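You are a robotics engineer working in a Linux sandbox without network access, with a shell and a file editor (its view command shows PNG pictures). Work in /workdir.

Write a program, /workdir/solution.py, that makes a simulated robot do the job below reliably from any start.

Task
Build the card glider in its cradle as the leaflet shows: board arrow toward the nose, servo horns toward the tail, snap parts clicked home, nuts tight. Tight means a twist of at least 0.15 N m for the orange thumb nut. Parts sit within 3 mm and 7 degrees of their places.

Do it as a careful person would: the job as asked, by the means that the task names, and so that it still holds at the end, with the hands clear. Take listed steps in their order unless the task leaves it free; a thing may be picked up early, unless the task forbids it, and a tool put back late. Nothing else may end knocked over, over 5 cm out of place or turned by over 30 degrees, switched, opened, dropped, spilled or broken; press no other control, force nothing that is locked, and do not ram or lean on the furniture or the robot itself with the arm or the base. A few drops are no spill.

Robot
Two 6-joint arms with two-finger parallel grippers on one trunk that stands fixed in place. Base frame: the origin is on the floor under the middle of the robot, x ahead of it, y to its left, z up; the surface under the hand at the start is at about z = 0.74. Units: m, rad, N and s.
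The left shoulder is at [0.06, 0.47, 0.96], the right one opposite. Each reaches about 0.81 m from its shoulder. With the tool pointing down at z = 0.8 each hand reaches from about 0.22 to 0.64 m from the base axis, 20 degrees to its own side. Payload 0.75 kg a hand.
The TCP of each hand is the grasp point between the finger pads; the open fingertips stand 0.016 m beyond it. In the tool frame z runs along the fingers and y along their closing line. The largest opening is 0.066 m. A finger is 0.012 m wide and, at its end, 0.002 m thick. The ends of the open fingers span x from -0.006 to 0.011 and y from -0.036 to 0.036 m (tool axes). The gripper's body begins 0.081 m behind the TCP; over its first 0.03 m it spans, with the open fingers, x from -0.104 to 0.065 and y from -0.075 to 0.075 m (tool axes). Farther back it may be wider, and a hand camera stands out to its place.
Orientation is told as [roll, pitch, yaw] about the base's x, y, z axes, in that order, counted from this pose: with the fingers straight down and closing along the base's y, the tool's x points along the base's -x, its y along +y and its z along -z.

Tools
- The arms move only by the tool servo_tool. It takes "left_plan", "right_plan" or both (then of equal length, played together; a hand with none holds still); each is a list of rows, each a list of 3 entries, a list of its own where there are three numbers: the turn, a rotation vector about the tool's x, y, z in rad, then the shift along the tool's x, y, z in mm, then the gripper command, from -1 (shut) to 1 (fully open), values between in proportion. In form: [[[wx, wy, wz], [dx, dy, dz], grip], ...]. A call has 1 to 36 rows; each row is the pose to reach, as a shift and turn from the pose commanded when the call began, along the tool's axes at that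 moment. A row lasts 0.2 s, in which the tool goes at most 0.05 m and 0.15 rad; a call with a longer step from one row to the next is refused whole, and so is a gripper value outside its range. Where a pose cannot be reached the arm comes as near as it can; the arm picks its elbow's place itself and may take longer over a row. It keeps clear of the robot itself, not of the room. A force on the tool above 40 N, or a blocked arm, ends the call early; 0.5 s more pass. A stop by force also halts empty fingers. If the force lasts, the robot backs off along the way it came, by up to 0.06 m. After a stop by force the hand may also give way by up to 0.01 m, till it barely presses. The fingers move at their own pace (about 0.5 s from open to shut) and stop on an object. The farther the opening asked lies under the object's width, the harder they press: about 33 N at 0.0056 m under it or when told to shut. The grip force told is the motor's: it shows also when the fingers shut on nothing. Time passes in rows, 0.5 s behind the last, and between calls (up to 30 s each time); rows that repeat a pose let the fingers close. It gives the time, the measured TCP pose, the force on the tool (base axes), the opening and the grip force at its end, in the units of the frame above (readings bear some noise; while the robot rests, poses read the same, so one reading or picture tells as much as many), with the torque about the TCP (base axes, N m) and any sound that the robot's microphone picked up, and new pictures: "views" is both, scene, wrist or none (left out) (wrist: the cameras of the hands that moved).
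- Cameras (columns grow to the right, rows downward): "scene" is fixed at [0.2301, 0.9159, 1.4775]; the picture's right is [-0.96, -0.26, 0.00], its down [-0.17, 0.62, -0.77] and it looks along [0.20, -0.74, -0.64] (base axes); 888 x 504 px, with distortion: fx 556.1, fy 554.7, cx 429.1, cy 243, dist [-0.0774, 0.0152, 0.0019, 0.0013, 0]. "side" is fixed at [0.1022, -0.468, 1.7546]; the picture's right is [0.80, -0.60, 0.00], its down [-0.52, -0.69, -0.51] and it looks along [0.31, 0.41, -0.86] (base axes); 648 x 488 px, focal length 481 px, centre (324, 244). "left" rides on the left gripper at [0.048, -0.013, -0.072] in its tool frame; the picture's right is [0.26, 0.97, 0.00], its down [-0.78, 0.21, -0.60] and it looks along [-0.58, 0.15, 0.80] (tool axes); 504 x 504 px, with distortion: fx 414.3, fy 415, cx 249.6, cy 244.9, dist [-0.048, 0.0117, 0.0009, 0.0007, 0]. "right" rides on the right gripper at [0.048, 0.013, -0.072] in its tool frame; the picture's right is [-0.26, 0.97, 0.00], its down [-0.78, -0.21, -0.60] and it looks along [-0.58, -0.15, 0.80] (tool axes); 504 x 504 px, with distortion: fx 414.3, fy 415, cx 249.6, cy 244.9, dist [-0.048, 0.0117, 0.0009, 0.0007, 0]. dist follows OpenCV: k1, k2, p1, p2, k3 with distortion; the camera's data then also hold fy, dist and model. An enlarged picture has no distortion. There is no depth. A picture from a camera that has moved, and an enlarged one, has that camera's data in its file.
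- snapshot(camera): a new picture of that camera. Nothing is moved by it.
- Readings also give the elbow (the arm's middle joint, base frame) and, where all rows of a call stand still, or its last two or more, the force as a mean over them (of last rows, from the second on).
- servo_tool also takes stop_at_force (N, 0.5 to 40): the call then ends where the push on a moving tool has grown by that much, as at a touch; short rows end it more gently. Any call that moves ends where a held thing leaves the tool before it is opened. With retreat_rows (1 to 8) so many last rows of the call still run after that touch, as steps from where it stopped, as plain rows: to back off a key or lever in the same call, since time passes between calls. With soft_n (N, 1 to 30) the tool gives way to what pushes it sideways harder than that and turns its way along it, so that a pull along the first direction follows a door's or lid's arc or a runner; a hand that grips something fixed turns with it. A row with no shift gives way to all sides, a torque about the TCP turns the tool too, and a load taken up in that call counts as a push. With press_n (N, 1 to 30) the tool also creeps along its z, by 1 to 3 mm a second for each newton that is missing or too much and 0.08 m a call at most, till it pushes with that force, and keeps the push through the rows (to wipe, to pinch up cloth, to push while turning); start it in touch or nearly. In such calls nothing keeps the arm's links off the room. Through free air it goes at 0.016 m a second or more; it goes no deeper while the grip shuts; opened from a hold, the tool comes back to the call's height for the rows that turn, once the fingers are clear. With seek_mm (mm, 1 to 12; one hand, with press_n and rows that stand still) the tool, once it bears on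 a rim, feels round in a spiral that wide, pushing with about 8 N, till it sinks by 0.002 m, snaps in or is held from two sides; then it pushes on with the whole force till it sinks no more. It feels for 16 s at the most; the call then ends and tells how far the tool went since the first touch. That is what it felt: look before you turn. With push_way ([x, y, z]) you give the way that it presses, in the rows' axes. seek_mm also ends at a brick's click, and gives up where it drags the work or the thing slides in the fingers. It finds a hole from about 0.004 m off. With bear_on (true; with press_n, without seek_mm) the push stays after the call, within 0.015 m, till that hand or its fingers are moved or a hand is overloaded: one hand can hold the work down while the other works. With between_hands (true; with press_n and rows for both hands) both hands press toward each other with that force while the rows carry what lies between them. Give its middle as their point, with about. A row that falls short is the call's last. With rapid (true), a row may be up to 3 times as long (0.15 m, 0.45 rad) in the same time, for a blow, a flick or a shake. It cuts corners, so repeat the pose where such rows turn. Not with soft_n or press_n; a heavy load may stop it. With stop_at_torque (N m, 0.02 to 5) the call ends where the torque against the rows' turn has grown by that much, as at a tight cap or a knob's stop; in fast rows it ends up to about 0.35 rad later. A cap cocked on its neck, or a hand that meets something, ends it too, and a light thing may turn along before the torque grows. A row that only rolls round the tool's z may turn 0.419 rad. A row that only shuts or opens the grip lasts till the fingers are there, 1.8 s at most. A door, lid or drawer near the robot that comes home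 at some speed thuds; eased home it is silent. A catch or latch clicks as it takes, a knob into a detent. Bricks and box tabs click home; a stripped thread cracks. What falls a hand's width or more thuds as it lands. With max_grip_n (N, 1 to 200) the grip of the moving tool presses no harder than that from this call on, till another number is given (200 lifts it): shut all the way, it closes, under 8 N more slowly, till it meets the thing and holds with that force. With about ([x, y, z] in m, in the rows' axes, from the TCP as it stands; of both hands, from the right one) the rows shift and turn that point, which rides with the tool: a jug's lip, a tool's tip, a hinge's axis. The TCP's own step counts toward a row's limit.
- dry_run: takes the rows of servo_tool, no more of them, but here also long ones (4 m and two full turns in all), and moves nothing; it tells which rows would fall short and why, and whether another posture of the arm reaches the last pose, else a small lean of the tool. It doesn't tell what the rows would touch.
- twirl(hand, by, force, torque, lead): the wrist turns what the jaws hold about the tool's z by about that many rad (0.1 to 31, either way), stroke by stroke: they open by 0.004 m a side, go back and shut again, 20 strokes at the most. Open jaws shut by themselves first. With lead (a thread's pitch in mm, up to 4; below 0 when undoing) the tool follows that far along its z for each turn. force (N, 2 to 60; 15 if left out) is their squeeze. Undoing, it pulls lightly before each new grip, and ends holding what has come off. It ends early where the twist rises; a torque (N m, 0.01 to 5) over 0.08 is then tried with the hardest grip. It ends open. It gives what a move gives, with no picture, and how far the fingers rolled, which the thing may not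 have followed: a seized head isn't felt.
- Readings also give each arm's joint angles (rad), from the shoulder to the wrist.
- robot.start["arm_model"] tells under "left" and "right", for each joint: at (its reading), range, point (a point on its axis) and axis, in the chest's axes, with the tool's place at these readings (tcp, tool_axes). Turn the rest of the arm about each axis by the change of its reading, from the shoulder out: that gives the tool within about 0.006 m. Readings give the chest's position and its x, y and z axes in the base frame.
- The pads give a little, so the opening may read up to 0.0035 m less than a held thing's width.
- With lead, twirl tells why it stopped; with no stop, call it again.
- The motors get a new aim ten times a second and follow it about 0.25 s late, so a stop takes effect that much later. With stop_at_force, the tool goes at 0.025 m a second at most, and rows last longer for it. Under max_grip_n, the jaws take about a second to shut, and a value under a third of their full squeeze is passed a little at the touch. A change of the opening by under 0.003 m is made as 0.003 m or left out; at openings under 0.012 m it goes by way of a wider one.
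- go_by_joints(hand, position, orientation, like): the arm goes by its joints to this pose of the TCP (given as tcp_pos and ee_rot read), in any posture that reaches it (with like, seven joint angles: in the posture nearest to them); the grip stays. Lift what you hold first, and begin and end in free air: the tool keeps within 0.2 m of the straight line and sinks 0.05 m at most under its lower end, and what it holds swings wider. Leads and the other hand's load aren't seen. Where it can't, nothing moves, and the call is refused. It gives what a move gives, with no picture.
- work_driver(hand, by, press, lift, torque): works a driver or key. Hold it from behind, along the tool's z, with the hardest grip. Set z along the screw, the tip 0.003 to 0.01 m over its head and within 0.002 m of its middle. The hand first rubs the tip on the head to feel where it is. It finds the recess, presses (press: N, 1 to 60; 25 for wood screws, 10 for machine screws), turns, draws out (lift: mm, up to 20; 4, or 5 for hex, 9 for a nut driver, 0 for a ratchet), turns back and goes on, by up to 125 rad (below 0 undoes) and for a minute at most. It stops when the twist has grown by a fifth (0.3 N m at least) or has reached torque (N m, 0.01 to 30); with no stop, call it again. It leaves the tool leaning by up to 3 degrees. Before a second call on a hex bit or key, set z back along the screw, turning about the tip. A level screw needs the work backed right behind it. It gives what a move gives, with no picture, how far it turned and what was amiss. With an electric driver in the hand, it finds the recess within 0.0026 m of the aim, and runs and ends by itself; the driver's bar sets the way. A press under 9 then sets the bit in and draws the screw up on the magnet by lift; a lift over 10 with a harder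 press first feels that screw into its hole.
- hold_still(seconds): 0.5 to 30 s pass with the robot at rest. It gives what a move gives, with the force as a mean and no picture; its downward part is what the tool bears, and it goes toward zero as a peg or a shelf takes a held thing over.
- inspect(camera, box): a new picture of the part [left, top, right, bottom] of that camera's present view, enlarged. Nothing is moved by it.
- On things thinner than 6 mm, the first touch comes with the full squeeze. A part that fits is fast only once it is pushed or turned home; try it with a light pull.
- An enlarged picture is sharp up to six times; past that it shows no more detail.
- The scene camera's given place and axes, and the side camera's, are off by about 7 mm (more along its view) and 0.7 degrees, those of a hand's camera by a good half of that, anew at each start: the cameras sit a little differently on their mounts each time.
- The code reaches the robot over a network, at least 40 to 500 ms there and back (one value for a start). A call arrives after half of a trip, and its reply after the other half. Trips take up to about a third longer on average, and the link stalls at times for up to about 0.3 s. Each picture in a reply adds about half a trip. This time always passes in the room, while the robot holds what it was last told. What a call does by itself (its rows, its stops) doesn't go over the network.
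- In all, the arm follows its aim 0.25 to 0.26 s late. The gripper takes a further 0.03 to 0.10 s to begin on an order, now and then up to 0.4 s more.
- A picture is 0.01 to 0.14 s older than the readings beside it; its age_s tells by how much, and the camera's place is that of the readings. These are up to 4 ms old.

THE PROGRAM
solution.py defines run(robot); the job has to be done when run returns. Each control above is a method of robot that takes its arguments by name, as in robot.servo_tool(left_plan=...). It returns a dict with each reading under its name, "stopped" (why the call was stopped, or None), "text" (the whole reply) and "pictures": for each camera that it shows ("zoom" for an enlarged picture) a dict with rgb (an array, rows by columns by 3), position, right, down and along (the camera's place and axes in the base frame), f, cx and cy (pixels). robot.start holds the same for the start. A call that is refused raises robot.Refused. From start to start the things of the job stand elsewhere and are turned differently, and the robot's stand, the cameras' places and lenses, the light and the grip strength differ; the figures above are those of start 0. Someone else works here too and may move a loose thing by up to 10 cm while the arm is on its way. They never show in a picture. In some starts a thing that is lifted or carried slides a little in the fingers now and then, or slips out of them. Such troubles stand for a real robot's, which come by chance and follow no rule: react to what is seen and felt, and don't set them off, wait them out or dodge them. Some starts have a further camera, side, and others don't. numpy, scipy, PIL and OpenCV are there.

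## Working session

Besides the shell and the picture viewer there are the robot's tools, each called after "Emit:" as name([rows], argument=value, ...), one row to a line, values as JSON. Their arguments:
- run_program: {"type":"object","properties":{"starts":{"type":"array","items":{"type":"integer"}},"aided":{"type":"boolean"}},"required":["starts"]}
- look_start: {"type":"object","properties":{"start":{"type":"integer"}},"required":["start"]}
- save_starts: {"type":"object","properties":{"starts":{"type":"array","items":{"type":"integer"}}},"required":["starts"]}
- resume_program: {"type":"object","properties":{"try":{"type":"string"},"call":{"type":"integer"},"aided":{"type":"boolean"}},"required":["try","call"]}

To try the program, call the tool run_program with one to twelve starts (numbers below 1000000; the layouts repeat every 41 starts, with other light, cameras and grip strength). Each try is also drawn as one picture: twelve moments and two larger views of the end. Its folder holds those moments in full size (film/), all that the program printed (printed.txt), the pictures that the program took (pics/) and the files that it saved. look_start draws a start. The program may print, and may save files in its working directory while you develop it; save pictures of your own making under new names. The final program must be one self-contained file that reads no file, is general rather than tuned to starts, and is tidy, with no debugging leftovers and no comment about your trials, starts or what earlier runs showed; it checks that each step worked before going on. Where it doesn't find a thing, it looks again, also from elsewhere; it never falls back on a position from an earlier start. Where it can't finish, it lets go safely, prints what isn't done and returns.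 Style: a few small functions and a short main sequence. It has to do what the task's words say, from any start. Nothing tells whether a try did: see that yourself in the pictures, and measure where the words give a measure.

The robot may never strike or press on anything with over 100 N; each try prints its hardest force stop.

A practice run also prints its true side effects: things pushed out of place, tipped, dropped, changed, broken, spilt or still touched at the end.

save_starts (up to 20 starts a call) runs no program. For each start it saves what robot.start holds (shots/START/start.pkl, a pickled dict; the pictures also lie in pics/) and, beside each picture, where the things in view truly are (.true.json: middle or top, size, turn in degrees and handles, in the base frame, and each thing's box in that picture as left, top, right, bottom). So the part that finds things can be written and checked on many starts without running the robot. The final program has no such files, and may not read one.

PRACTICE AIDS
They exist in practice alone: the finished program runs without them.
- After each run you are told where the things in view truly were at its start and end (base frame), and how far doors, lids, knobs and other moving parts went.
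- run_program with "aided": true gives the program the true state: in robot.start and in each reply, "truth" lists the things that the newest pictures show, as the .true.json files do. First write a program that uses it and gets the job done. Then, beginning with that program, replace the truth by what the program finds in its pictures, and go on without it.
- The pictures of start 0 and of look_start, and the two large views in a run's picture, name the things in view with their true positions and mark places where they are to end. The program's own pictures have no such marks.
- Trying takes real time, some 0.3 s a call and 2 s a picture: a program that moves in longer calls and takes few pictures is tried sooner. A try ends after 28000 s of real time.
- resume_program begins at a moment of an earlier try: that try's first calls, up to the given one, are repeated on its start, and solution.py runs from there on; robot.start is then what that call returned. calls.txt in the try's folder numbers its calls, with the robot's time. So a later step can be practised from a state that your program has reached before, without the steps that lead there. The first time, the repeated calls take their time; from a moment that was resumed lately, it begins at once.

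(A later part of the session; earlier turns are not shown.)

View /workdir/runs/023_start2/film.png

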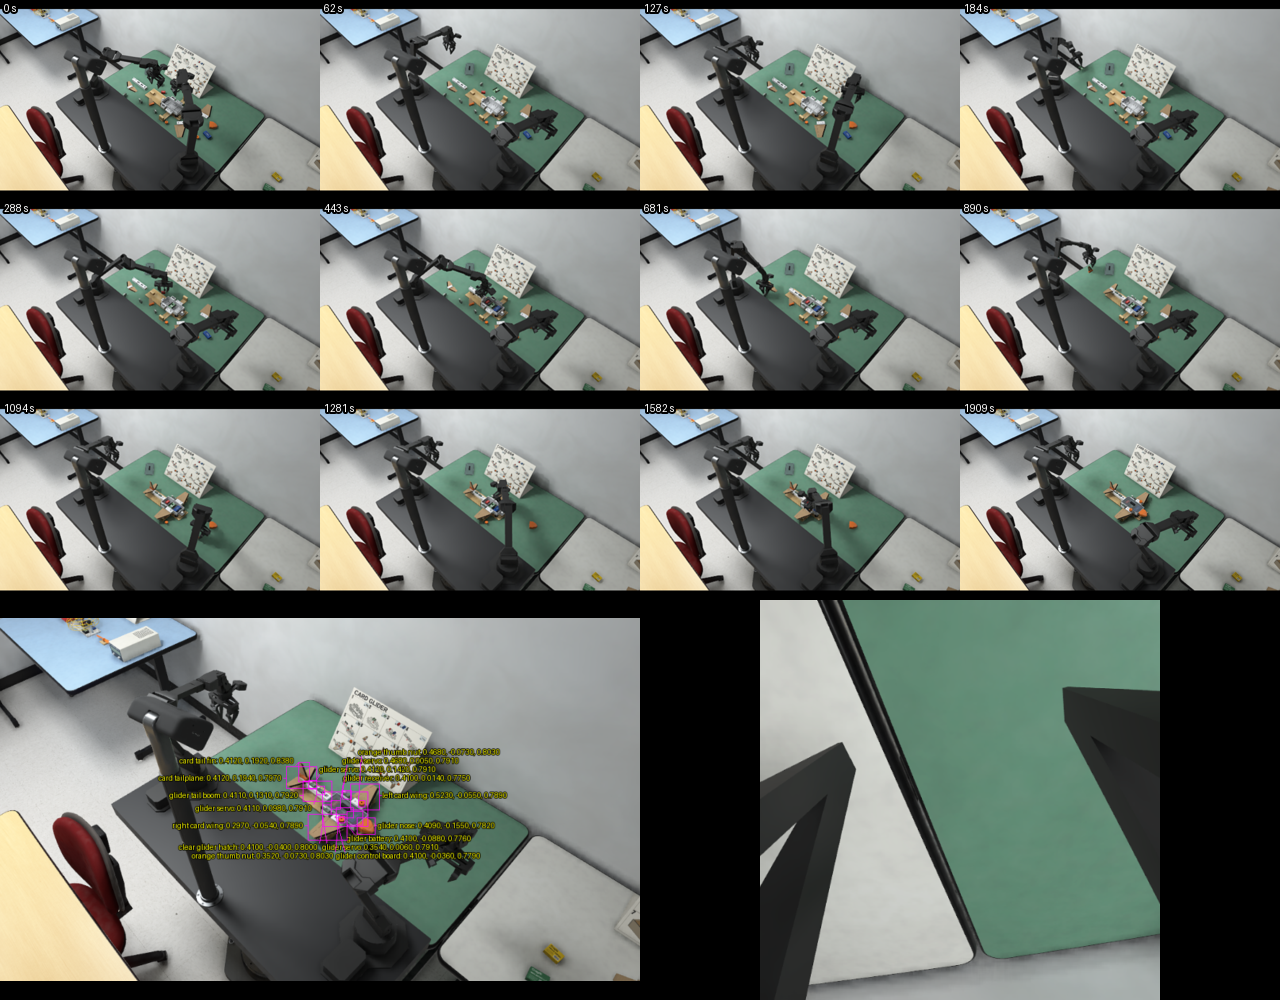

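```bash
cd /workdir; for s in 5 1; do grep -E "CHECKPOINT" runs/023_start$s/log.txt | awk 'NR%5==1' | cut -c1-120; done; grep -vE "lower|leg|close|swing|blob" runs/023_start2/log.txt | cut -c1-200 | sed -n 20,150p
```

```text
  59 p026   169s CHECKPOINT board real 255 cpu 74
 183 p048   412s CHECKPOINT lined up real 517 cpu 107
 289 p067   589s CHECKPOINT lined up real 778 cpu 132
 386 p085   745s CHECKPOINT servo real 1052 cpu 156
 474 p107   899s CHECKPOINT lined up real 1299 cpu 181
 599 p126  1135s CHECKPOINT lined up real 1678 cpu 220
 733 p142  1376s CHECKPOINT set down real 2040 cpu 248
 832 p164  1540s CHECKPOINT lined up real 2249 cpu 272
1210 p250  2320s CHECKPOINT trouble real 3769 cpu 356
  47 p020   150s CHECKPOINT board real 230 cpu 62
 123 p034   319s CHECKPOINT receiver real 433 cpu 108
 215 p056   495s CHECKPOINT lined up real 657 cpu 135
 305 p074   665s CHECKPOINT servo real 941 cpu 163
 365 p085   804s CHECKPOINT trouble real 1161 cpu 185
  66 p024   177s held board 0.64 0.64 518 [0.14 0.09 0.22 | -0.11 -0.43 -0.26]
  69 p024   186s    down [0.17 -4.99 -0.59 | -1.04 -0.26 0.28] [-8.3, -6.1, 4.1]
  70 p024   187s    down [1.21 -4.43 -1.79 | -0.81 -0.31 0.19] [-5.9, -2.4, 11.4]
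  73 p024   192s CHECKPOINT set down real 272 cpu 71
  75 p025   196s again board 0.64 [0.10 -0.08 -1.49 | -0.17 -0.90 0.18]
  75 p025   196s leaning 0.66 0.66 [0.04 -0.00 -0.02 | -0.07 -1.19 -0.05] truth [ 5.19 -1.12 -1.24  0.18  0.91]
  75 p025   196s PLAN board | left w40 o46 c1.0 lean 30 at [434. 612.] | left w40 o54 c2.0 lean 30 at [411. -37.]
  77 p026   202s again board 0.66 [0.31 0.11 -0.16 | -0.58 0.42 -0.13]
  79 p027   205s again board 0.64 [0.25 0.40 0.06 | 0.51 0.18 0.05]
  88 p027   218s shut 39.10 40 [-0.72 0.42 0.91 | 0.19 -0.05 0.12]
  90 p028   220s held board 0.68 0.68 492 [-0.13 -0.03 0.30 | 0.17 -0.08 0.28]
  93 p029   228s cradle left 0.68 783 [-0.61 -0.35 -0.13 | -0.18 0.06 0.06] prior 2.03
  93 p029   228s held board 0.62 0.62 493 [-0.10 0.04 0.21 | -0.28 0.54 -0.14]
  93 p029   228s OFF [4.72 -0.37 35.48 | -0.13 -0.28 -0.37]
  95 p030   231s cradle left 0.62 705 [-0.31 0.08 0.06 | 0.03 0.00 0.02] prior 1.87
  95 p030   231s held board 0.69 0.69 493 [0.09 -0.06 -0.24 | 0.25 -0.38 0.19]
  95 p030   231s OFF [-1.40 1.71 12.20 | 0.32 -0.13 -0.13]
  95 p030   231s CHECKPOINT lined up real 316 cpu 77
 110 p030   253s HEIGHT board 0.98
 111 p030   255s    push 5 [411.48 -37.57 773.95] [1.5, -2.1, 9.8]
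 112 p030   257s    push 10 [411.33 -37.37 773.66] [3.9, -6.3, 12.9]
 113 p030   258s    >> servo_tool None heard: snap
 113 p030   258s    push 15 [410.98 -36.94 772.66] [3.2, -5.5, 17.5]
 116 p031   261s cradle left 0.60 708 [0.36 -0.23 0.64 | -0.21 -0.36 -0.26] prior 1.83
 116 p031   261s held board 0.61 0.61 487 [-0.12 0.01 0.20 | -0.32 -1.19 -0.14]
 116 p031   261s OFF [0.12 0.05 0.07 | -0.16 -0.60 0.34]
 119 p032   268s cradle left 0.59 1300 [-0.11 -0.14 -0.25 | -0.04 0.05 -0.22] prior 1.80
 119 p032   268s FINAL board 0.67 0.67 [0.12 0.03 -0.08 | -0.17 0.12 0.30] [0.12 0.03 -0.07 | -0.19 0.14 0.30]
 119 p032   268s CHECKPOINT receiver real 359 cpu 80
 122 p033   276s cradle left 0.76 292 [0.20 0.12 0.25 | -0.01 -0.12 0.06] prior 1.88
 122 p033   276s again receiver 0.67 [0.35 0.34 0.30 | -0.93 0.32 -0.52]
 122 p033   276s leaning 0.63 0.63 [-0.01 -0.01 0.01 | -0.07 0.04 0.02] truth [ 1.71 -0.93  0.26 -0.5   0.22]
 122 p033   276s again servo 0.68 [-7.33 -6.91 -0.34 | -0.13 0.15 -0.04]
 122 p033   276s PLAN receiver | left w34 o43 c0.0 lean 7 at [487. 129.] | left w34 o48 c0.4 lean 8 at [412.  13.]
 124 p034   282s again receiver 0.63 [-0.20 -0.38 -0.50 | 0.29 -0.23 -0.31]
 126 p035   285s again receiver 0.67 [-0.10 0.11 -0.46 | -0.32 0.04 -0.03]
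 133 p035   295s shut 33.00 34 [0.03 0.19 -0.43 | -0.40 -0.06 0.18]
 135 p036   297s held receiver 0.65 0.65 228 [0.05 -0.07 -0.40 | 0.04 0.00 0.27]
 138 p037   304s cradle left 0.64 1303 [-0.05 -0.10 -0.12 | -0.06 -0.06 -0.26] prior 1.81
 138 p037   304s held receiver 0.72 0.71 217 [-0.04 0.01 0.03 | -0.13 -0.14 -0.04]
 138 p037   304s OFF [2.79 0.57 34.41 | 0.01 -0.29 0.07]
 140 p038   308s cradle left 0.60 1263 [-0.35 0.04 -0.11 | -0.04 0.07 -0.17] prior 1.79
 140 p038   308s held receiver 0.64 0.63 231 [-0.07 0.09 0.35 | -0.25 0.21 -0.12]
 140 p038   308s OFF [-0.64 1.66 13.09 | -0.14 -0.38 -0.21]
 140 p038   308s CHECKPOINT lined up real 408 cpu 87
 147 p038   319s HEIGHT receiver 0.66
 149 p039   321s cradle left 0.58 1296 [-0.31 -0.32 -0.15 | 0.01 -0.02 -0.15] prior 1.78
 149 p039   321s held receiver 0.63 0.68 163 [-1.01 0.73 1.15 | 0.02 -1.75 -0.06]
 149 p039   321s OFF [-1.13 -0.16 1.79 | -0.17 1.48 -0.14]
 152 p040   326s cradle left 0.65 1690 [-0.01 -0.08 -0.12 | 0.04 0.01 -0.19] prior 1.78
 152 p040   326s FINAL receiver 0.59 0.61 [-0.71 0.02 1.35 | 0.14 0.64 0.08] [-1.14 -0.29 2.01 | -0.68 1.10 -0.26]
 152 p040   326s CHECKPOINT battery real 430 cpu 89
 155 p041   335s again battery 0.64 [-1.03 -1.19 -0.51 | -0.25 1.28 -0.20]
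 155 p041   335s leaning 0.56 0.51 [-0.28 -0.07 -0.13 | -0.21 0.87 -0.01] truth [ 0.17 -1.71 -0.56 -0.3   1.05]
 155 p041   335s again nose 0.82 [-0.07 0.51 0.83 | 0.14 0.11 0.04]
 155 p041   335s again nut 0.66 [1.13 0.07 1.39 | 0.41 0.44 0.66]
 155 p041   335s PLAN battery | right w30 o44 c0.0 lean 7 at [ 398. -392.] | right w30 o39 c0.3 lean 8 at [411. -89.]
 157 p042   341s again battery 0.76 [0.48 0.23 0.65 | 0.45 -0.38 0.23]
 159 p043   343s again battery 0.77 [0.19 -0.21 -0.74 | -0.12 -0.54 0.07]
 168 p043   356s shut 29.00 30 [0.08 0.99 1.34 | 0.04 -0.18 -0.17]
 170 p044   359s held battery 0.68 0.68 314 [-0.00 -0.14 0.22 | 0.33 -0.10 -0.07]
 172 p045   364s cradle right 0.65 566 [0.48 -0.21 0.05 | -0.17 -0.23 -0.06] prior 1.98
 172 p045   364s held battery 0.69 0.69 314 [0.03 0.03 -0.00 | 0.01 0.03 0.04]
 172 p045   364s OFF [-5.04 -0.46 33.50 | 0.39 0.84 0.40]
 174 p046   368s cradle right 0.62 448 [0.23 -0.12 0.25 | -0.07 -0.22 -0.12] prior 1.88
 174 p046   368s held battery 0.61 0.60 315 [-0.07 0.08 -0.21 | -0.22 -0.35 -0.08]
 174 p046   368s OFF [2.45 -0.52 10.54 | 0.10 -0.23 -0.06]
 174 p046   368s CHECKPOINT lined up real 476 cpu 96
 186 p046   385s HEIGHT battery -0.19
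 188 p047   387s cradle right 0.64 361 [0.47 -0.05 0.49 | 0.09 -0.11 0.02] prior 1.84
 188 p047   387s held battery 0.49 0.48 316 [-0.63 -0.16 0.27 | 0.58 0.36 0.05]
 188 p047   387s OFF [0.16 0.35 0.04 | -0.46 0.02 0.13]
 191 p048   392s cradle right 0.59 925 [0.48 -0.01 0.15 | 0.04 -0.06 -0.05] prior 1.79
 191 p048   392s FINAL battery 0.56 0.56 [0.49 -0.39 0.32 | -0.95 -0.91 0.26] [0.63 -0.37 0.37 | -0.95 -1.33 0.29]
 191 p048   392s CHECKPOINT boom real 502 cpu 98
 195 p049   402s again boom 0.82 [-8.29 -2.71 -0.21 | -0.67 -0.46 -1.13]
 195 p049   402s leaning 0.78 0.78 [0.00 -0.01 -0.03 | -0.04 -0.08 -0.01] truth [ 3.94 -0.82 -0.45 -0.65  0.32]
 195 p049   402s again tailplane 0.84 [1.17 4.74 0.90 | -0.12 -0.52 -1.07]
 195 p049   402s PLAN boom | left w28 o42 c0.0 lean 0 at [416. 349.] | left w28 o42 c0.2 lean 0 at [413. 130.]
 197 p050   409s again boom 0.72 [-0.65 0.19 0.04 | -0.01 0.11 -0.04]
 199 p051   412s again boom 0.73 [-0.29 -0.22 0.10 | -0.04 0.13 0.05]
 207 p051   423s shut 26.90 28 [-0.25 -0.82 -0.24 | 0.01 -0.14 -0.14]
 209 p052   426s held boom 0.66 0.66 342 [0.66 -0.14 -0.42 | -0.32 0.39 -0.36]
 211 p053   430s cradle left 0.66 678 [0.09 -0.42 -0.11 | -0.15 -0.13 -0.12] prior 1.77
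 211 p053   430s held boom 0.68 0.68 341 [-0.03 -0.02 -0.02 | 0.11 0.10 -0.03]
 211 p053   430s OFF [0.17 0.75 42.83 | 0.45 -0.36 -0.10]
 213 p054   433s cradle left 0.70 528 [0.14 -0.34 -0.13 | 0.05 -0.07 0.01] prior 1.77
 213 p054   433s held boom 0.67 0.67 340 [-0.01 0.02 0.09 | -0.07 -0.00 0.01]
 213 p054   433s OFF [-4.37 -0.62 17.87 | -0.63 0.10 -0.29]
 213 p054   433s CHECKPOINT lined up real 554 cpu 106
 227 p054   454s HEIGHT boom 1.11
 228 p054   455s    push 5 [412.05  60.76 769.77] [-2.5, 1.7, 5.5]
 229 p054   457s    push 10 [412.05  61.06 769.37] [6.2, -6.3, 12.8]
 230 p054   459s    push 15 [412.06  61.51 768.87] [4.9, -6.9, 17.1]
 231 p054   460s    >> servo_tool None heard: snap
 231 p054   460s    push 20 [412.29  61.3  768.39] [9.7, -10.2, 21.7]
 234 p055   463s cradle left 0.71 458 [0.21 0.18 -0.17 | 0.08 -0.14 0.19] prior 1.77
 234 p055   463s held boom 0.66 0.66 315 [-0.03 0.04 0.01 | -0.23 -0.48 0.15]
 234 p055   463s OFF [-0.23 -0.04 0.24 | -0.18 -0.02 -0.18]
 237 p056   469s cradle left 0.64 1610 [-0.35 -0.13 -0.14 | 0.12 -0.07 0.13] prior 1.76
 237 p056   469s FINAL boom 0.82 0.82 [-0.06 0.04 0.37 | 0.06 0.10 -0.10] [-0.17 -0.06 0.73 | -0.08 0.33 -0.07]
 237 p056   469s CHECKPOINT servo real 613 cpu 108
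 239 p057   475s again servo 0.68 [0.02 0.63 0.21 | 0.01 0.15 -1.20]
 239 p057   475s leaning 0.54 0.54 [0.00 -0.01 0.00 | -0.03 -0.00 -0.01] truth [ 2.52 -1.04  0.28 -0.15  0.15]
 239 p057   475s PLAN servo | left w13 o27 c0.4 lean 23 at [545. 206.] | left w13 o22 c1.8 lean 23 at [469.   5.]
 241 p058   481s again servo 0.66 [0.12 0.22 -0.31 | -0.03 0.33 0.52]
 243 p059   484s again servo 0.67 [-0.40 -0.50 -0.44 | -0.46 0.65 0.01]
 252 p059   497s shut 12.20 13 [0.34 -0.36 0.40 | 0.18 -0.36 -0.30]
 254 p060   500s held servo 0.52 0.52 236 [-0.36 -0.14 0.13 | -0.33 -0.69 -0.79]
 258 p061   511s cradle left 0.55 649 [-0.45 -0.07 0.23 | 0.09 0.20 0.13] prior 1.89
 258 p061   511s held servo 0.54 0.54 238 [-0.07 0.06 0.14 | -0.15 -0.02 0.24]
 258 p061   511s OFF [3.55 3.34 47.95 | 0.51 -0.90 0.37]
 260 p062   515s cradle left 0.58 525 [-0.43 -0.22 0.14 | 0.30 -0.10 0.11] prior 1.81
 260 p062   515s held servo 0.50 0.51 234 [0.01 0.03 -0.03 | -0.01 0.07 -0.12]
 260 p062   515s OFF [0.51 -0.58 25.06 | -0.25 0.05 -0.04]
 260 p062   515s CHECKPOINT lined up real 679 cpu 117
 269 p062   528s HEIGHT servo -0.57
 271 p063   530s cradle left 0.60 530 [0.19 -0.30 0.21 | 0.32 -0.58 0.11] prior 1.79
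 271 p063   530s held servo 0.48 0.48 218 [-0.05 0.06 0.17 | 0.13 0.19 0.08]
 271 p063   530s OFF [-0.50 -0.30 0.27 | -0.85 1.37 -0.23]
 274 p064   535s cradle left 0.53 1004 [-0.02 -0.28 0.36 | 0.13 -0.16 0.17] prior 1.79
 274 p064   535s FINAL servo 0.45 0.45 [-0.25 -0.11 -0.41 | 0.18 0.10 -0.10] [-0.30 -0.19 -0.87 | 0.13 0.11 -0.08]
 274 p064   535s CHECKPOINT servo real 717 cpu 119
 277 p065   544s cradle left 0.67 825 [-0.61 0.15 -0.28 | 0.12 -0.05 0.06] prior 1.79
 277 p065   544s again servo 0.69 [1.46 0.44 0.60 | -0.05 0.10 -1.26]
 277 p065   544s leaning 0.55 0.55 [-0.17 -0.02 -0.17 | 0.02 0.31 -0.07] truth [ 2.22  1.28  0.06 -0.4   0.38]
 277 p065   544s again fin 0.55 [4.55 -0.40 -6.55 | -1.09 -0.10 -0.65]
 277 p065   544s PLAN servo | left w13 o27 c0.0 lean 7 at [289.  33.] | left w13 o22 c0.2 lean 8 at [355.   5.]
 280 p066   553s again servo 0.59 [0.08 0.46 -1.32 | 0.64 0.00 1.24]
 282 p067   556s again servo 0.60 [-0.17 -0.87 -0.24 | -0.83 -0.25 -1.44]
 290 p067   567s shut 12.20 13 [-1.07 -0.42 1.16 | -0.02 0.26 -0.28]
```

```bash
cd /workdir; f=runs/023_start0/log.txt; awk '$1>=120 && $1<=200' $f | grep -vE "swing" | cut -c1-200
```

```text
 121 p037   271s again battery 0.74 [-0.24 -1.11 0.86 | 0.45 0.18 -0.34]
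 121 p037   271s leaning 0.67 0.67 [-0.02 0.22 0.23 | 0.09 -0.06 0.04] truth [-1.63  2.81  1.94 -0.11  0.16]
 121 p037   271s again nose 0.76 [-1.69 -1.13 0.78 | 0.06 0.04 0.27]
 121 p037   271s PLAN battery | right w30 o44 c1.3 lean 30 at [ 659. -179.] | right w30 o33 c3.2 lean 30 at [459.  15.]
 123 p038   276s again battery 0.76 [0.13 -0.45 -0.78 | -0.19 0.20 -0.21]
 125 p039   279s again battery 0.75 [-0.10 -0.23 -0.26 | -0.10 0.11 0.02]
 126 p039   281s    close [-1.57 1.56 0.65 | 0.45 0.37 -0.23] [-15.7, -8.4, 4.4]
 127 p039   282s    close [0.32 1.97 0.62 | 0.30 0.07 -0.08] [-12.7, -8.0, 4.1]
 128 p039   284s    close [0.42 1.87 0.53 | 0.30 0.06 -0.08] [-7.4, -3.9, 3.7]
 129 p039   285s    close [0.79 0.66 1.16 | -0.04 0.18 -0.05] [-16.4, -10.0, 3.8]
 131 p039   288s    close [-0.07 4.19 1.05 | 0.68 0.12 0.17] [-17.8, -8.9, 4.6]
 132 p039   289s    close [0.33 3.01 1.02 | 0.43 0.26 0.26] [-18.1, -10.6, 4.5]
 133 p039   290s    close [1.28 0.95 0.42 | 0.17 -0.06 -0.04] [-15.8, -8.5, 3.2]
 134 p039   292s    close [1.32 0.63 0.07 | -0.01 -0.00 -0.05] [2.3, 1.1, 1.7]
 136 p039   295s shut 29.00 30 [-0.82 -0.15 0.63 | 0.05 -0.00 0.05]
 138 p040   297s held battery 0.68 0.68 354 [0.24 -0.08 0.05 | 0.24 0.13 -0.02]
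 139 p040   300s    >> servo_tool stopped in row 7 (right hand): the held thing left the tool; the commanded pose is now the measured one 
 139 p040   300s TROUBLE the battery slipped out of the fingers
 139 p040   300s CHECKPOINT trouble real 392 cpu 82
 142 p041   306s   blob blue [240.63 294.58] 1507.80 [('battery', np.float32(0.72))]
 144 p042   310s   blob black [188.52 481.48] 510.98 [('hatch', np.float32(0.27))]
 144 p042   310s   blob black [178.6  496.09] 1044.59 [('hatch', np.float32(0.59))]
 148 p044   319s cradle right 0.68 550 [-0.56 -0.15 0.11 | 0.23 -0.19 0.05] prior 1.97
 148 p044   319s again battery 0.76 [0.90 -0.29 -0.96 | 0.26 -0.67 0.45]
 148 p044   319s leaning 0.80 0.80 [0.06 -0.03 -0.05 | -0.01 -0.09 -0.00] truth [  -1.13    3.21    0.44   -0.31 -179.71]
 148 p044   319s again nose 0.45 [0.28 -4.56 -0.50 | 0.20 0.31 -2.14]
 148 p044   319s again servo 0.69 [0.60 0.27 -1.07 | -0.04 -0.64 -1.49]
 148 p044   319s PLAN battery | left w30 o53 c15.5 lean 32 at [553.  -6.] | left w30 o44 c0.7 lean 30 at [290. 580.] | left w30 o44 c0.4 lean 23 at [290. 580.] | left w30 o33 c1.5 lean 23 at [459.  15
 152 p045   346s again battery 0.62 [0.29 -1.01 -0.91 | -0.03 0.05 -0.02]
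 154 p046   349s again battery 0.61 [0.19 -0.09 -0.22 | -0.19 -0.09 0.12]
 155 p046   351s    close [0.30 0.11 -2.23 | -0.10 0.31 0.08] [-16.8, 14.9, 4.3]
 156 p046   352s    close [0.37 -0.41 -0.02 | -0.14 0.14 0.22] [-16.5, 16.4, 6.1]
 157 p046   358s shut 42.30 30 [0.41 0.21 0.31 | -0.05 -0.01 -0.29]
 159 p046   362s TROUBLE the fingers missed the battery
 159 p046   362s CHECKPOINT trouble real 465 cpu 102
 165 p048   374s   blob white [284.51 278.17] 103.63 [('servo', np.float32(0.45))]
 170 p050   389s cradle right 0.68 590 [-0.06 0.01 0.17 | 0.24 -0.13 0.02] prior 1.86
 170 p050   389s again battery 0.31 [-11.05 -5.80 0.24 | -0.24 -0.39 -0.43]
 170 p050   389s TROUBLE the battery is not where it was
 170 p050   389s CHECKPOINT trouble real 493 cpu 107
 172 p051   393s   blob blue [235.24 320.4 ] 2248.80 [('battery', np.float32(0.69))]
 174 p052   397s   blob black [174.74 484.4 ] 538.55 [('hatch', np.float32(0.29))]
 174 p052   397s   blob black [165.18 498.01] 868.18 [('hatch', np.float32(0.61))]
 178 p054   406s cradle right 0.64 491 [-0.13 -0.02 0.06 | 0.21 -0.18 -0.11] prior 1.82
 178 p054   406s again battery 0.76 [-0.35 0.07 -1.13 | -0.39 0.09 179.73]
 178 p054   406s leaning 0.81 0.81 [0.01 -0.01 0.03 | -0.03 0.03 0.01] truth [  -1.73    2.34    0.37   -0.22 -179.69]
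 178 p054   406s again nose 0.49 [0.20 -3.67 -1.07 | 0.78 0.37 -2.07]
 178 p054   406s again servo 0.68 [0.12 0.07 -0.24 | -0.25 -0.18 0.03]
 178 p054   406s PLAN battery | right w30 o58 c12.1 lean 26 at [558. -11.] | right w30 o33 c5.4 lean 23 at [459.  15.]
 180 p055   420s again battery 0.76 [-0.82 0.11 -0.73 | 0.26 -0.16 -0.13]
 182 p056   423s again battery 0.72 [0.32 -0.05 -0.59 | 0.09 -0.12 0.04]
 183 p056   425s    close [-1.07 2.48 4.06 | 0.36 -0.32 0.42] [-16.0, -16.8, 3.6]
 184 p056   426s    close [0.07 2.44 3.32 | 0.16 -0.12 0.28] [-15.8, -18.3, 2.8]
 185 p056   428s    close [0.13 2.32 3.12 | 0.26 -0.18 0.19] [1.9, 2.4, 2.5]
 186 p056   429s    close [0.47 0.26 2.82 | -0.38 -0.14 -0.17] [-14.2, -16.0, 3.1]
 187 p056   431s    close [-0.25 10.44 14.01 | 1.11 -0.98 0.74] [-15.0, -15.9, 8.5]
 188 p056   432s    close [2.49 -1.09 1.61 | -0.58 0.10 0.01] [-11.4, -11.9, 3.6]
 189 p056   433s    close [2.59 -1.41 1.19 | -0.59 0.11 -0.17] [2.4, 3.1, 3.4]
 190 p056   435s    close [0.26 -0.91 -2.24 | -0.26 0.53 0.04] [15.9, 15.2, 2.6]
 191 p056   436s shut 29.50 30 [0.38 -1.31 1.96 | 0.28 0.53 -0.03]
 193 p057   439s held battery 0.80 0.80 368 [-0.00 0.40 3.25 | -3.89 0.34 -0.66]
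 195 p058   443s cradle right 0.69 228 [-0.13 -0.60 -0.48 | 0.22 -0.03 0.16] prior 1.87
 195 p058   443s held battery 0.66 0.66 368 [0.05 0.04 -0.02 | -0.12 -0.04 0.03]
 195 p058   443s OFF [-1.28 -3.06 28.84 | -0.32 -0.35 0.40]
 197 p059   446s cradle right 0.73 258 [0.27 -0.14 -0.75 | 0.23 -0.28 -0.16] prior 1.82
 197 p059   446s held battery 0.68 0.68 336 [-0.02 -0.01 -0.03 | 0.04 -0.11 0.03]
 197 p059   446s OFF [-0.95 -1.57 13.01 | 0.03 -0.08 0.92]
 197 p059   446s CHECKPOINT lined up real 569 cpu 126
 197 p059   446s    lower [-1.61 1.01 13.01 | -0.08 -0.03 0.92] lead 5 [-0.5, 1.3, 3.9]
 198 p059   448s    lower [-0.32 -0.84 8.88 | 0.35 0.00 0.41] lead 11 [1.4, 4.1, 2.9]
 199 p059   450s    lower [-0.31 -0.95 8.58 | 0.35 -0.00 0.40] lead 11 [-6.4, -9.6, 2.4]
 200 p059   451s    lower [-0.14 -2.34 6.93 | 0.10 0.12 -0.08] lead 7 [-6.9, -11.5, 2.5]
```

```bash
cd /workdir; f=runs/023_start0/log.txt; awk '$1>=200 && $1<=570' $f | grep -E "PLAN|HEIGHT|FINAL|TROUBLE|shut|again servo|held servo|down" | cut -c1-240
```

```text
 220 p059   504s HEIGHT battery 3.57
 236 p062   528s HEIGHT battery 2.82
 241 p064   535s FINAL battery 0.72 0.71 [-0.20 0.19 -0.18 | 0.36 0.12 0.37] [-0.20 0.23 -0.22 | 0.67 0.15 0.41]
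 244 p065   544s PLAN boom | left w32 o46 c1.2 lean 38 at [409. 356.] | left w32 o46 c1.7 lean 45 at [490. 563.] | left w28 o42 c0.2 lean 8 at [490. 563.] | left w28 o42 c0.2 lean 0 at [459. 234.]
 256 p067   569s shut 30.50 32 [-0.42 -0.52 0.42 | -0.06 0.20 0.33]
 261 p068   580s    down [-2.38 -5.41 0.10 | -0.98 0.16 0.26] [-7.5, -4.3, 4.6]
 262 p068   581s    down [-0.65 -4.23 -1.02 | -0.48 -0.23 0.39] [-7.5, -2.6, 13.6]
 265 p068   585s CHECKPOINT set down real 793 cpu 142
 267 p069   590s PLAN boom | left w28 o42 c0.0 lean 0 at [490. 555.] | left w28 o42 c0.2 lean 0 at [459. 233.]
 281 p071   612s shut 26.80 28 [0.85 -0.30 4.12 | -0.18 0.18 0.06]
 299 p074   642s HEIGHT boom 1.71
 308 p076   656s FINAL boom 0.81 0.81 [-0.04 -0.25 0.38 | 0.16 0.18 0.26] [-0.11 -0.31 0.61 | 0.09 0.33 0.29]
 310 p077   663s again servo 0.68 [0.79 1.95 1.45 | -0.14 -0.33 -0.05]
 310 p077   663s PLAN servo | left w13 o27 c0.2 lean 16 at [616. 335.] | left w13 o22 c0.8 lean 15 at [516. 107.]
 312 p078   668s again servo 0.60 [-0.17 0.09 -0.36 | 0.49 0.17 0.16]
 314 p079   670s again servo 0.62 [0.44 0.37 -0.82 | 0.06 0.71 -0.32]
 322 p079   682s shut 12.10 13 [0.83 -0.73 3.53 | -0.21 0.05 0.32]
 324 p080   684s held servo 0.51 0.51 321 [-0.26 0.00 0.70 | -0.30 0.23 0.02]
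 327 p081   691s held servo 0.48 0.47 324 [-0.07 0.05 0.01 | -0.12 0.05 -0.11]
 329 p082   695s held servo 0.48 0.48 321 [0.36 -0.08 -0.54 | 0.07 0.46 -0.08]
 338 p082   709s HEIGHT servo 0.96
 340 p083   711s held servo 0.56 0.56 264 [-0.02 -0.23 0.05 | 0.76 0.22 0.36]
 343 p084   717s FINAL servo 0.53 0.55 [0.37 -0.22 1.18 | -0.42 -0.81 -0.03] [-0.03 -0.29 1.88 | -0.38 -0.70 -0.06]
 345 p085   723s again servo 0.73 [-0.56 1.02 -0.44 | 0.04 -0.43 -0.09]
 345 p085   723s PLAN servo | left w13 o27 c0.1 lean 0 at [308. 246.] | left w13 o22 c0.1 lean 0 at [402. 107.]
 347 p086   727s again servo 0.69 [-0.33 0.17 0.26 | 0.27 0.35 -0.27]
 349 p087   730s again servo 0.68 [-0.09 0.00 0.21 | 0.06 -0.05 -0.06]
 360 p087   746s shut 11.80 13 [-0.55 -0.29 -0.24 | 0.22 0.32 -0.24]
 362 p088   748s held servo 0.54 0.54 264 [0.23 -0.15 0.24 | -0.07 -0.11 0.41]
 364 p089   752s held servo 0.52 0.50 272 [0.24 -0.01 -0.60 | -0.28 0.14 -0.01]
 366 p090   756s held servo 0.60 0.60 262 [-0.56 0.10 0.89 | 0.15 -0.27 0.05]
 380 p090   778s HEIGHT servo 0.08
 382 p091   780s held servo 0.56 0.56 244 [0.40 -0.17 -0.66 | 0.29 0.06 -0.02]
 385 p092   785s FINAL servo 0.52 0.52 [0.32 0.31 0.30 | -0.27 0.10 -0.08] [0.26 0.29 0.59 | -0.28 0.09 -0.02]
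 387 p093   789s again servo 0.71 [1.98 -0.43 -0.26 | 0.47 0.46 -0.42]
 387 p093   789s PLAN servo | left w13 o24 c9.7 lean 23 at [558.  82.] | left w13 o27 c0.9 lean 23 at [459. 199.]
 390 p094   806s again servo 0.68 [-0.42 -0.56 0.72 | -0.38 0.34 0.82]
 392 p095   809s again servo 0.64 [-0.46 -0.70 -1.49 | -0.49 0.35 -0.99]
 397 p095   816s shut 12.20 13 [-0.77 0.45 3.89 | -0.10 -0.08 -0.58]
 399 p096   818s held servo 0.48 0.49 281 [-1.04 -0.13 1.72 | -1.36 0.24 0.45]
 401 p097   823s held servo 0.57 0.57 278 [0.03 0.06 0.05 | 0.04 0.12 -0.07]
 403 p098   826s held servo 0.59 0.59 278 [0.01 0.00 0.05 | 0.10 -0.04 -0.09]
 427 p098   886s HEIGHT servo 3.07
 429 p099   888s held servo 0.54 0.54 246 [-0.01 -0.05 0.03 | 0.71 -0.11 -0.38]
 432 p100   893s FINAL servo 0.58 0.58 [0.10 -0.30 -0.31 | 0.05 0.05 0.15] [0.11 -0.32 -0.48 | 0.06 0.02 0.16]
 510 p136  1091s TROUBLE no servo is within reach
 557 p158  1193s again servo 0.28 [-16.63 13.75 -1.73 | -0.82 0.41 171.19]
 557 p158  1193s TROUBLE the servo is not where it was
```

```bash
cd /workdir; ls runs/023_start0/ov | tr '\n' ' ' | cut -c1-3000; cat dev/m; cd runs/023_start0/ov; ../../../dev/m 3 500 p041_parts.jpg p044_battery.jpg p045_battery.jpg p046_battery.jpg p054_battery.jpg p056_battery.jpg p093_servo.jpg p101_parts.jpg p102_parts.jpg
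```

```text
p000_cradle.jpg p001_leaflet.jpg p002_cradle.jpg p003_cradle.jpg p004_cradle.jpg p005_parts.jpg p006_parts.jpg p007_parts.jpg p008_parts.jpg p009_parts.jpg p010_parts.jpg p011_cradle.jpg p012_cradle.jpg p013_cradle.jpg p014_cradle.jpg p015_parts.jpg p016_parts.jpg p017_parts.jpg p018_parts.jpg p019_parts.jpg p020_parts.jpg p021_board.jpg p021_cradle.jpg p021_receiver.jpg p022_board.jpg p023_board.jpg p024_held.jpg p025_cradle.jpg p025_held.jpg p026_cradle.jpg p026_held.jpg p027_cradle.jpg p027_held.jpg p028_cradle.jpg p028_final.jpg p029_cradle.jpg p029_receiver.jpg p030_receiver.jpg p031_receiver.jpg p032_held.jpg p033_cradle.jpg p033_held.jpg p034_cradle.jpg p034_held.jpg p035_cradle.jpg p035_held.jpg p036_cradle.jpg p036_final.jpg p037_battery.jpg p037_nose.jpg p038_battery.jpg p039_battery.jpg p040_held.jpg p041_parts.jpg p042_parts.jpg p043_parts.jpg p044_battery.jpg p044_cradle.jpg p044_nose.jpg p044_servo.jpg p045_battery.jpg p046_battery.jpg p047_parts.jpg p048_parts.jpg p049_parts.jpg p050_battery.jpg p050_cradle.jpg p051_parts.jpg p052_parts.jpg p053_parts.jpg p054_battery.jpg p054_cradle.jpg p054_nose.jpg p054_servo.jpg p055_battery.jpg p056_battery.jpg p057_held.jpg p058_cradle.jpg p058_held.jpg p059_cradle.jpg p059_held.jpg p060_cradle.jpg p060_held.jpg p061_cradle.jpg p061_held.jpg p062_cradle.jpg p062_held.jpg p063_cradle.jpg p063_held.jpg p064_cradle.jpg p064_final.jpg p065_boom.jpg p065_cradle.jpg p065_tailplane.jpg p066_boom.jpg p067_boom.jpg p068_held.jpg p069_boom.jpg p069_fin.jpg p070_boom.jpg p071_boom.jpg p072_held.jpg p073_cradle.jpg p073_held.jpg p074_cradle.jpg p074_held.jpg p075_cradle.jpg p075_held.jpg p076_cradle.jpg p076_final.jpg p077_hatch.jpg p077_servo.jpg p078_servo.jpg p079_servo.jpg p080_held.jpg p081_cradle.jpg p081_held.jpg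 p082_cradle.jpg p082_held.jpg p083_cradle.jpg p083_held.jpg p084_cradle.jpg p084_final.jpg p085_servo.jpg p086_servo.jpg p087_servo.jpg p088_held.jpg p089_cradle.jpg p089_held.jpg p090_cradle.jpg p090_held.jpg p091_cradle.jpg p091_held.jpg p092_cradle.jpg p092_final.jpg p093_cradle.jpg p093_servo.jpg p094_servo.jpg p095_servo.jpg p096_held.jpg p097_boom.jpg p097_cradle.jpg p097_held.jpg p098_boom.jpg p098_cradle.jpg p098_held.jpg p099_boom.jpg p099_cradle.jpg p099_held.jpg p100_boom.jpg p100_cradle.jpg p100_final.jpg p101_parts.jpg p102_parts.jpg p103_parts.jpg p104_parts.jpg p105_parts.jpg p106_parts.jpg p107_parts.jpg p108_parts.jpg p109_parts.jpg p110_parts.jpg p111_parts.jpg p112_parts.jpg p113_parts.jpg p114_parts.jpg p115_parts.jpg p116_parts.jpg p117_parts.jpg p118_parts.jpg p119_parts.jpg p120_parts.jpg p121_parts.jpg p122_parts.jpg p123_parts.jpg p124_parts.jpg p125_parts.jpg p126_parts.jpg p127_parts.jpg p128_parts.jpg p129_parts.jpg p130_parts.jpg p131_parts.jpg p132_parts.jpg p133_parts.jpg p134_parts.jpg p135_parts.jpg p136_parts.jpg p137_parts.jpg p138_parts.jpg p139_parts.jpg p140_parts.jpg p141_parts.jpg p142_parts.jpg p143_parts.jpg p144_parts.jpg p145_parts.jpg p146_part
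#!/bin/bash
# usage: m cols size files... -> tmp/a.png
exec /workdir/dev/py - "$@" <<'P'
import sys
from PIL import Image, ImageDraw
cols,size,fs=int(sys.argv[1]),int(sys.argv[2]),sys.argv[3:]
o=Image.new('RGB',(cols*size,(len(fs)+cols-1)//cols*size))
for i,f in enumerate(fs):
    im=Image.open(f).convert('RGB'); k=size/max(im.size); im=im.resize((int(im.width*k),int(im.height*k)),Image.LANCZOS)
    ImageDraw.Draw(im).text((3,3),f.replace('runs/','').replace('/ov','')[-45:],fill=(255,255,0)); o.paste(im,(i%cols*size,i//cols*size))
o.save('/workdir/tmp/a.png')
P
```

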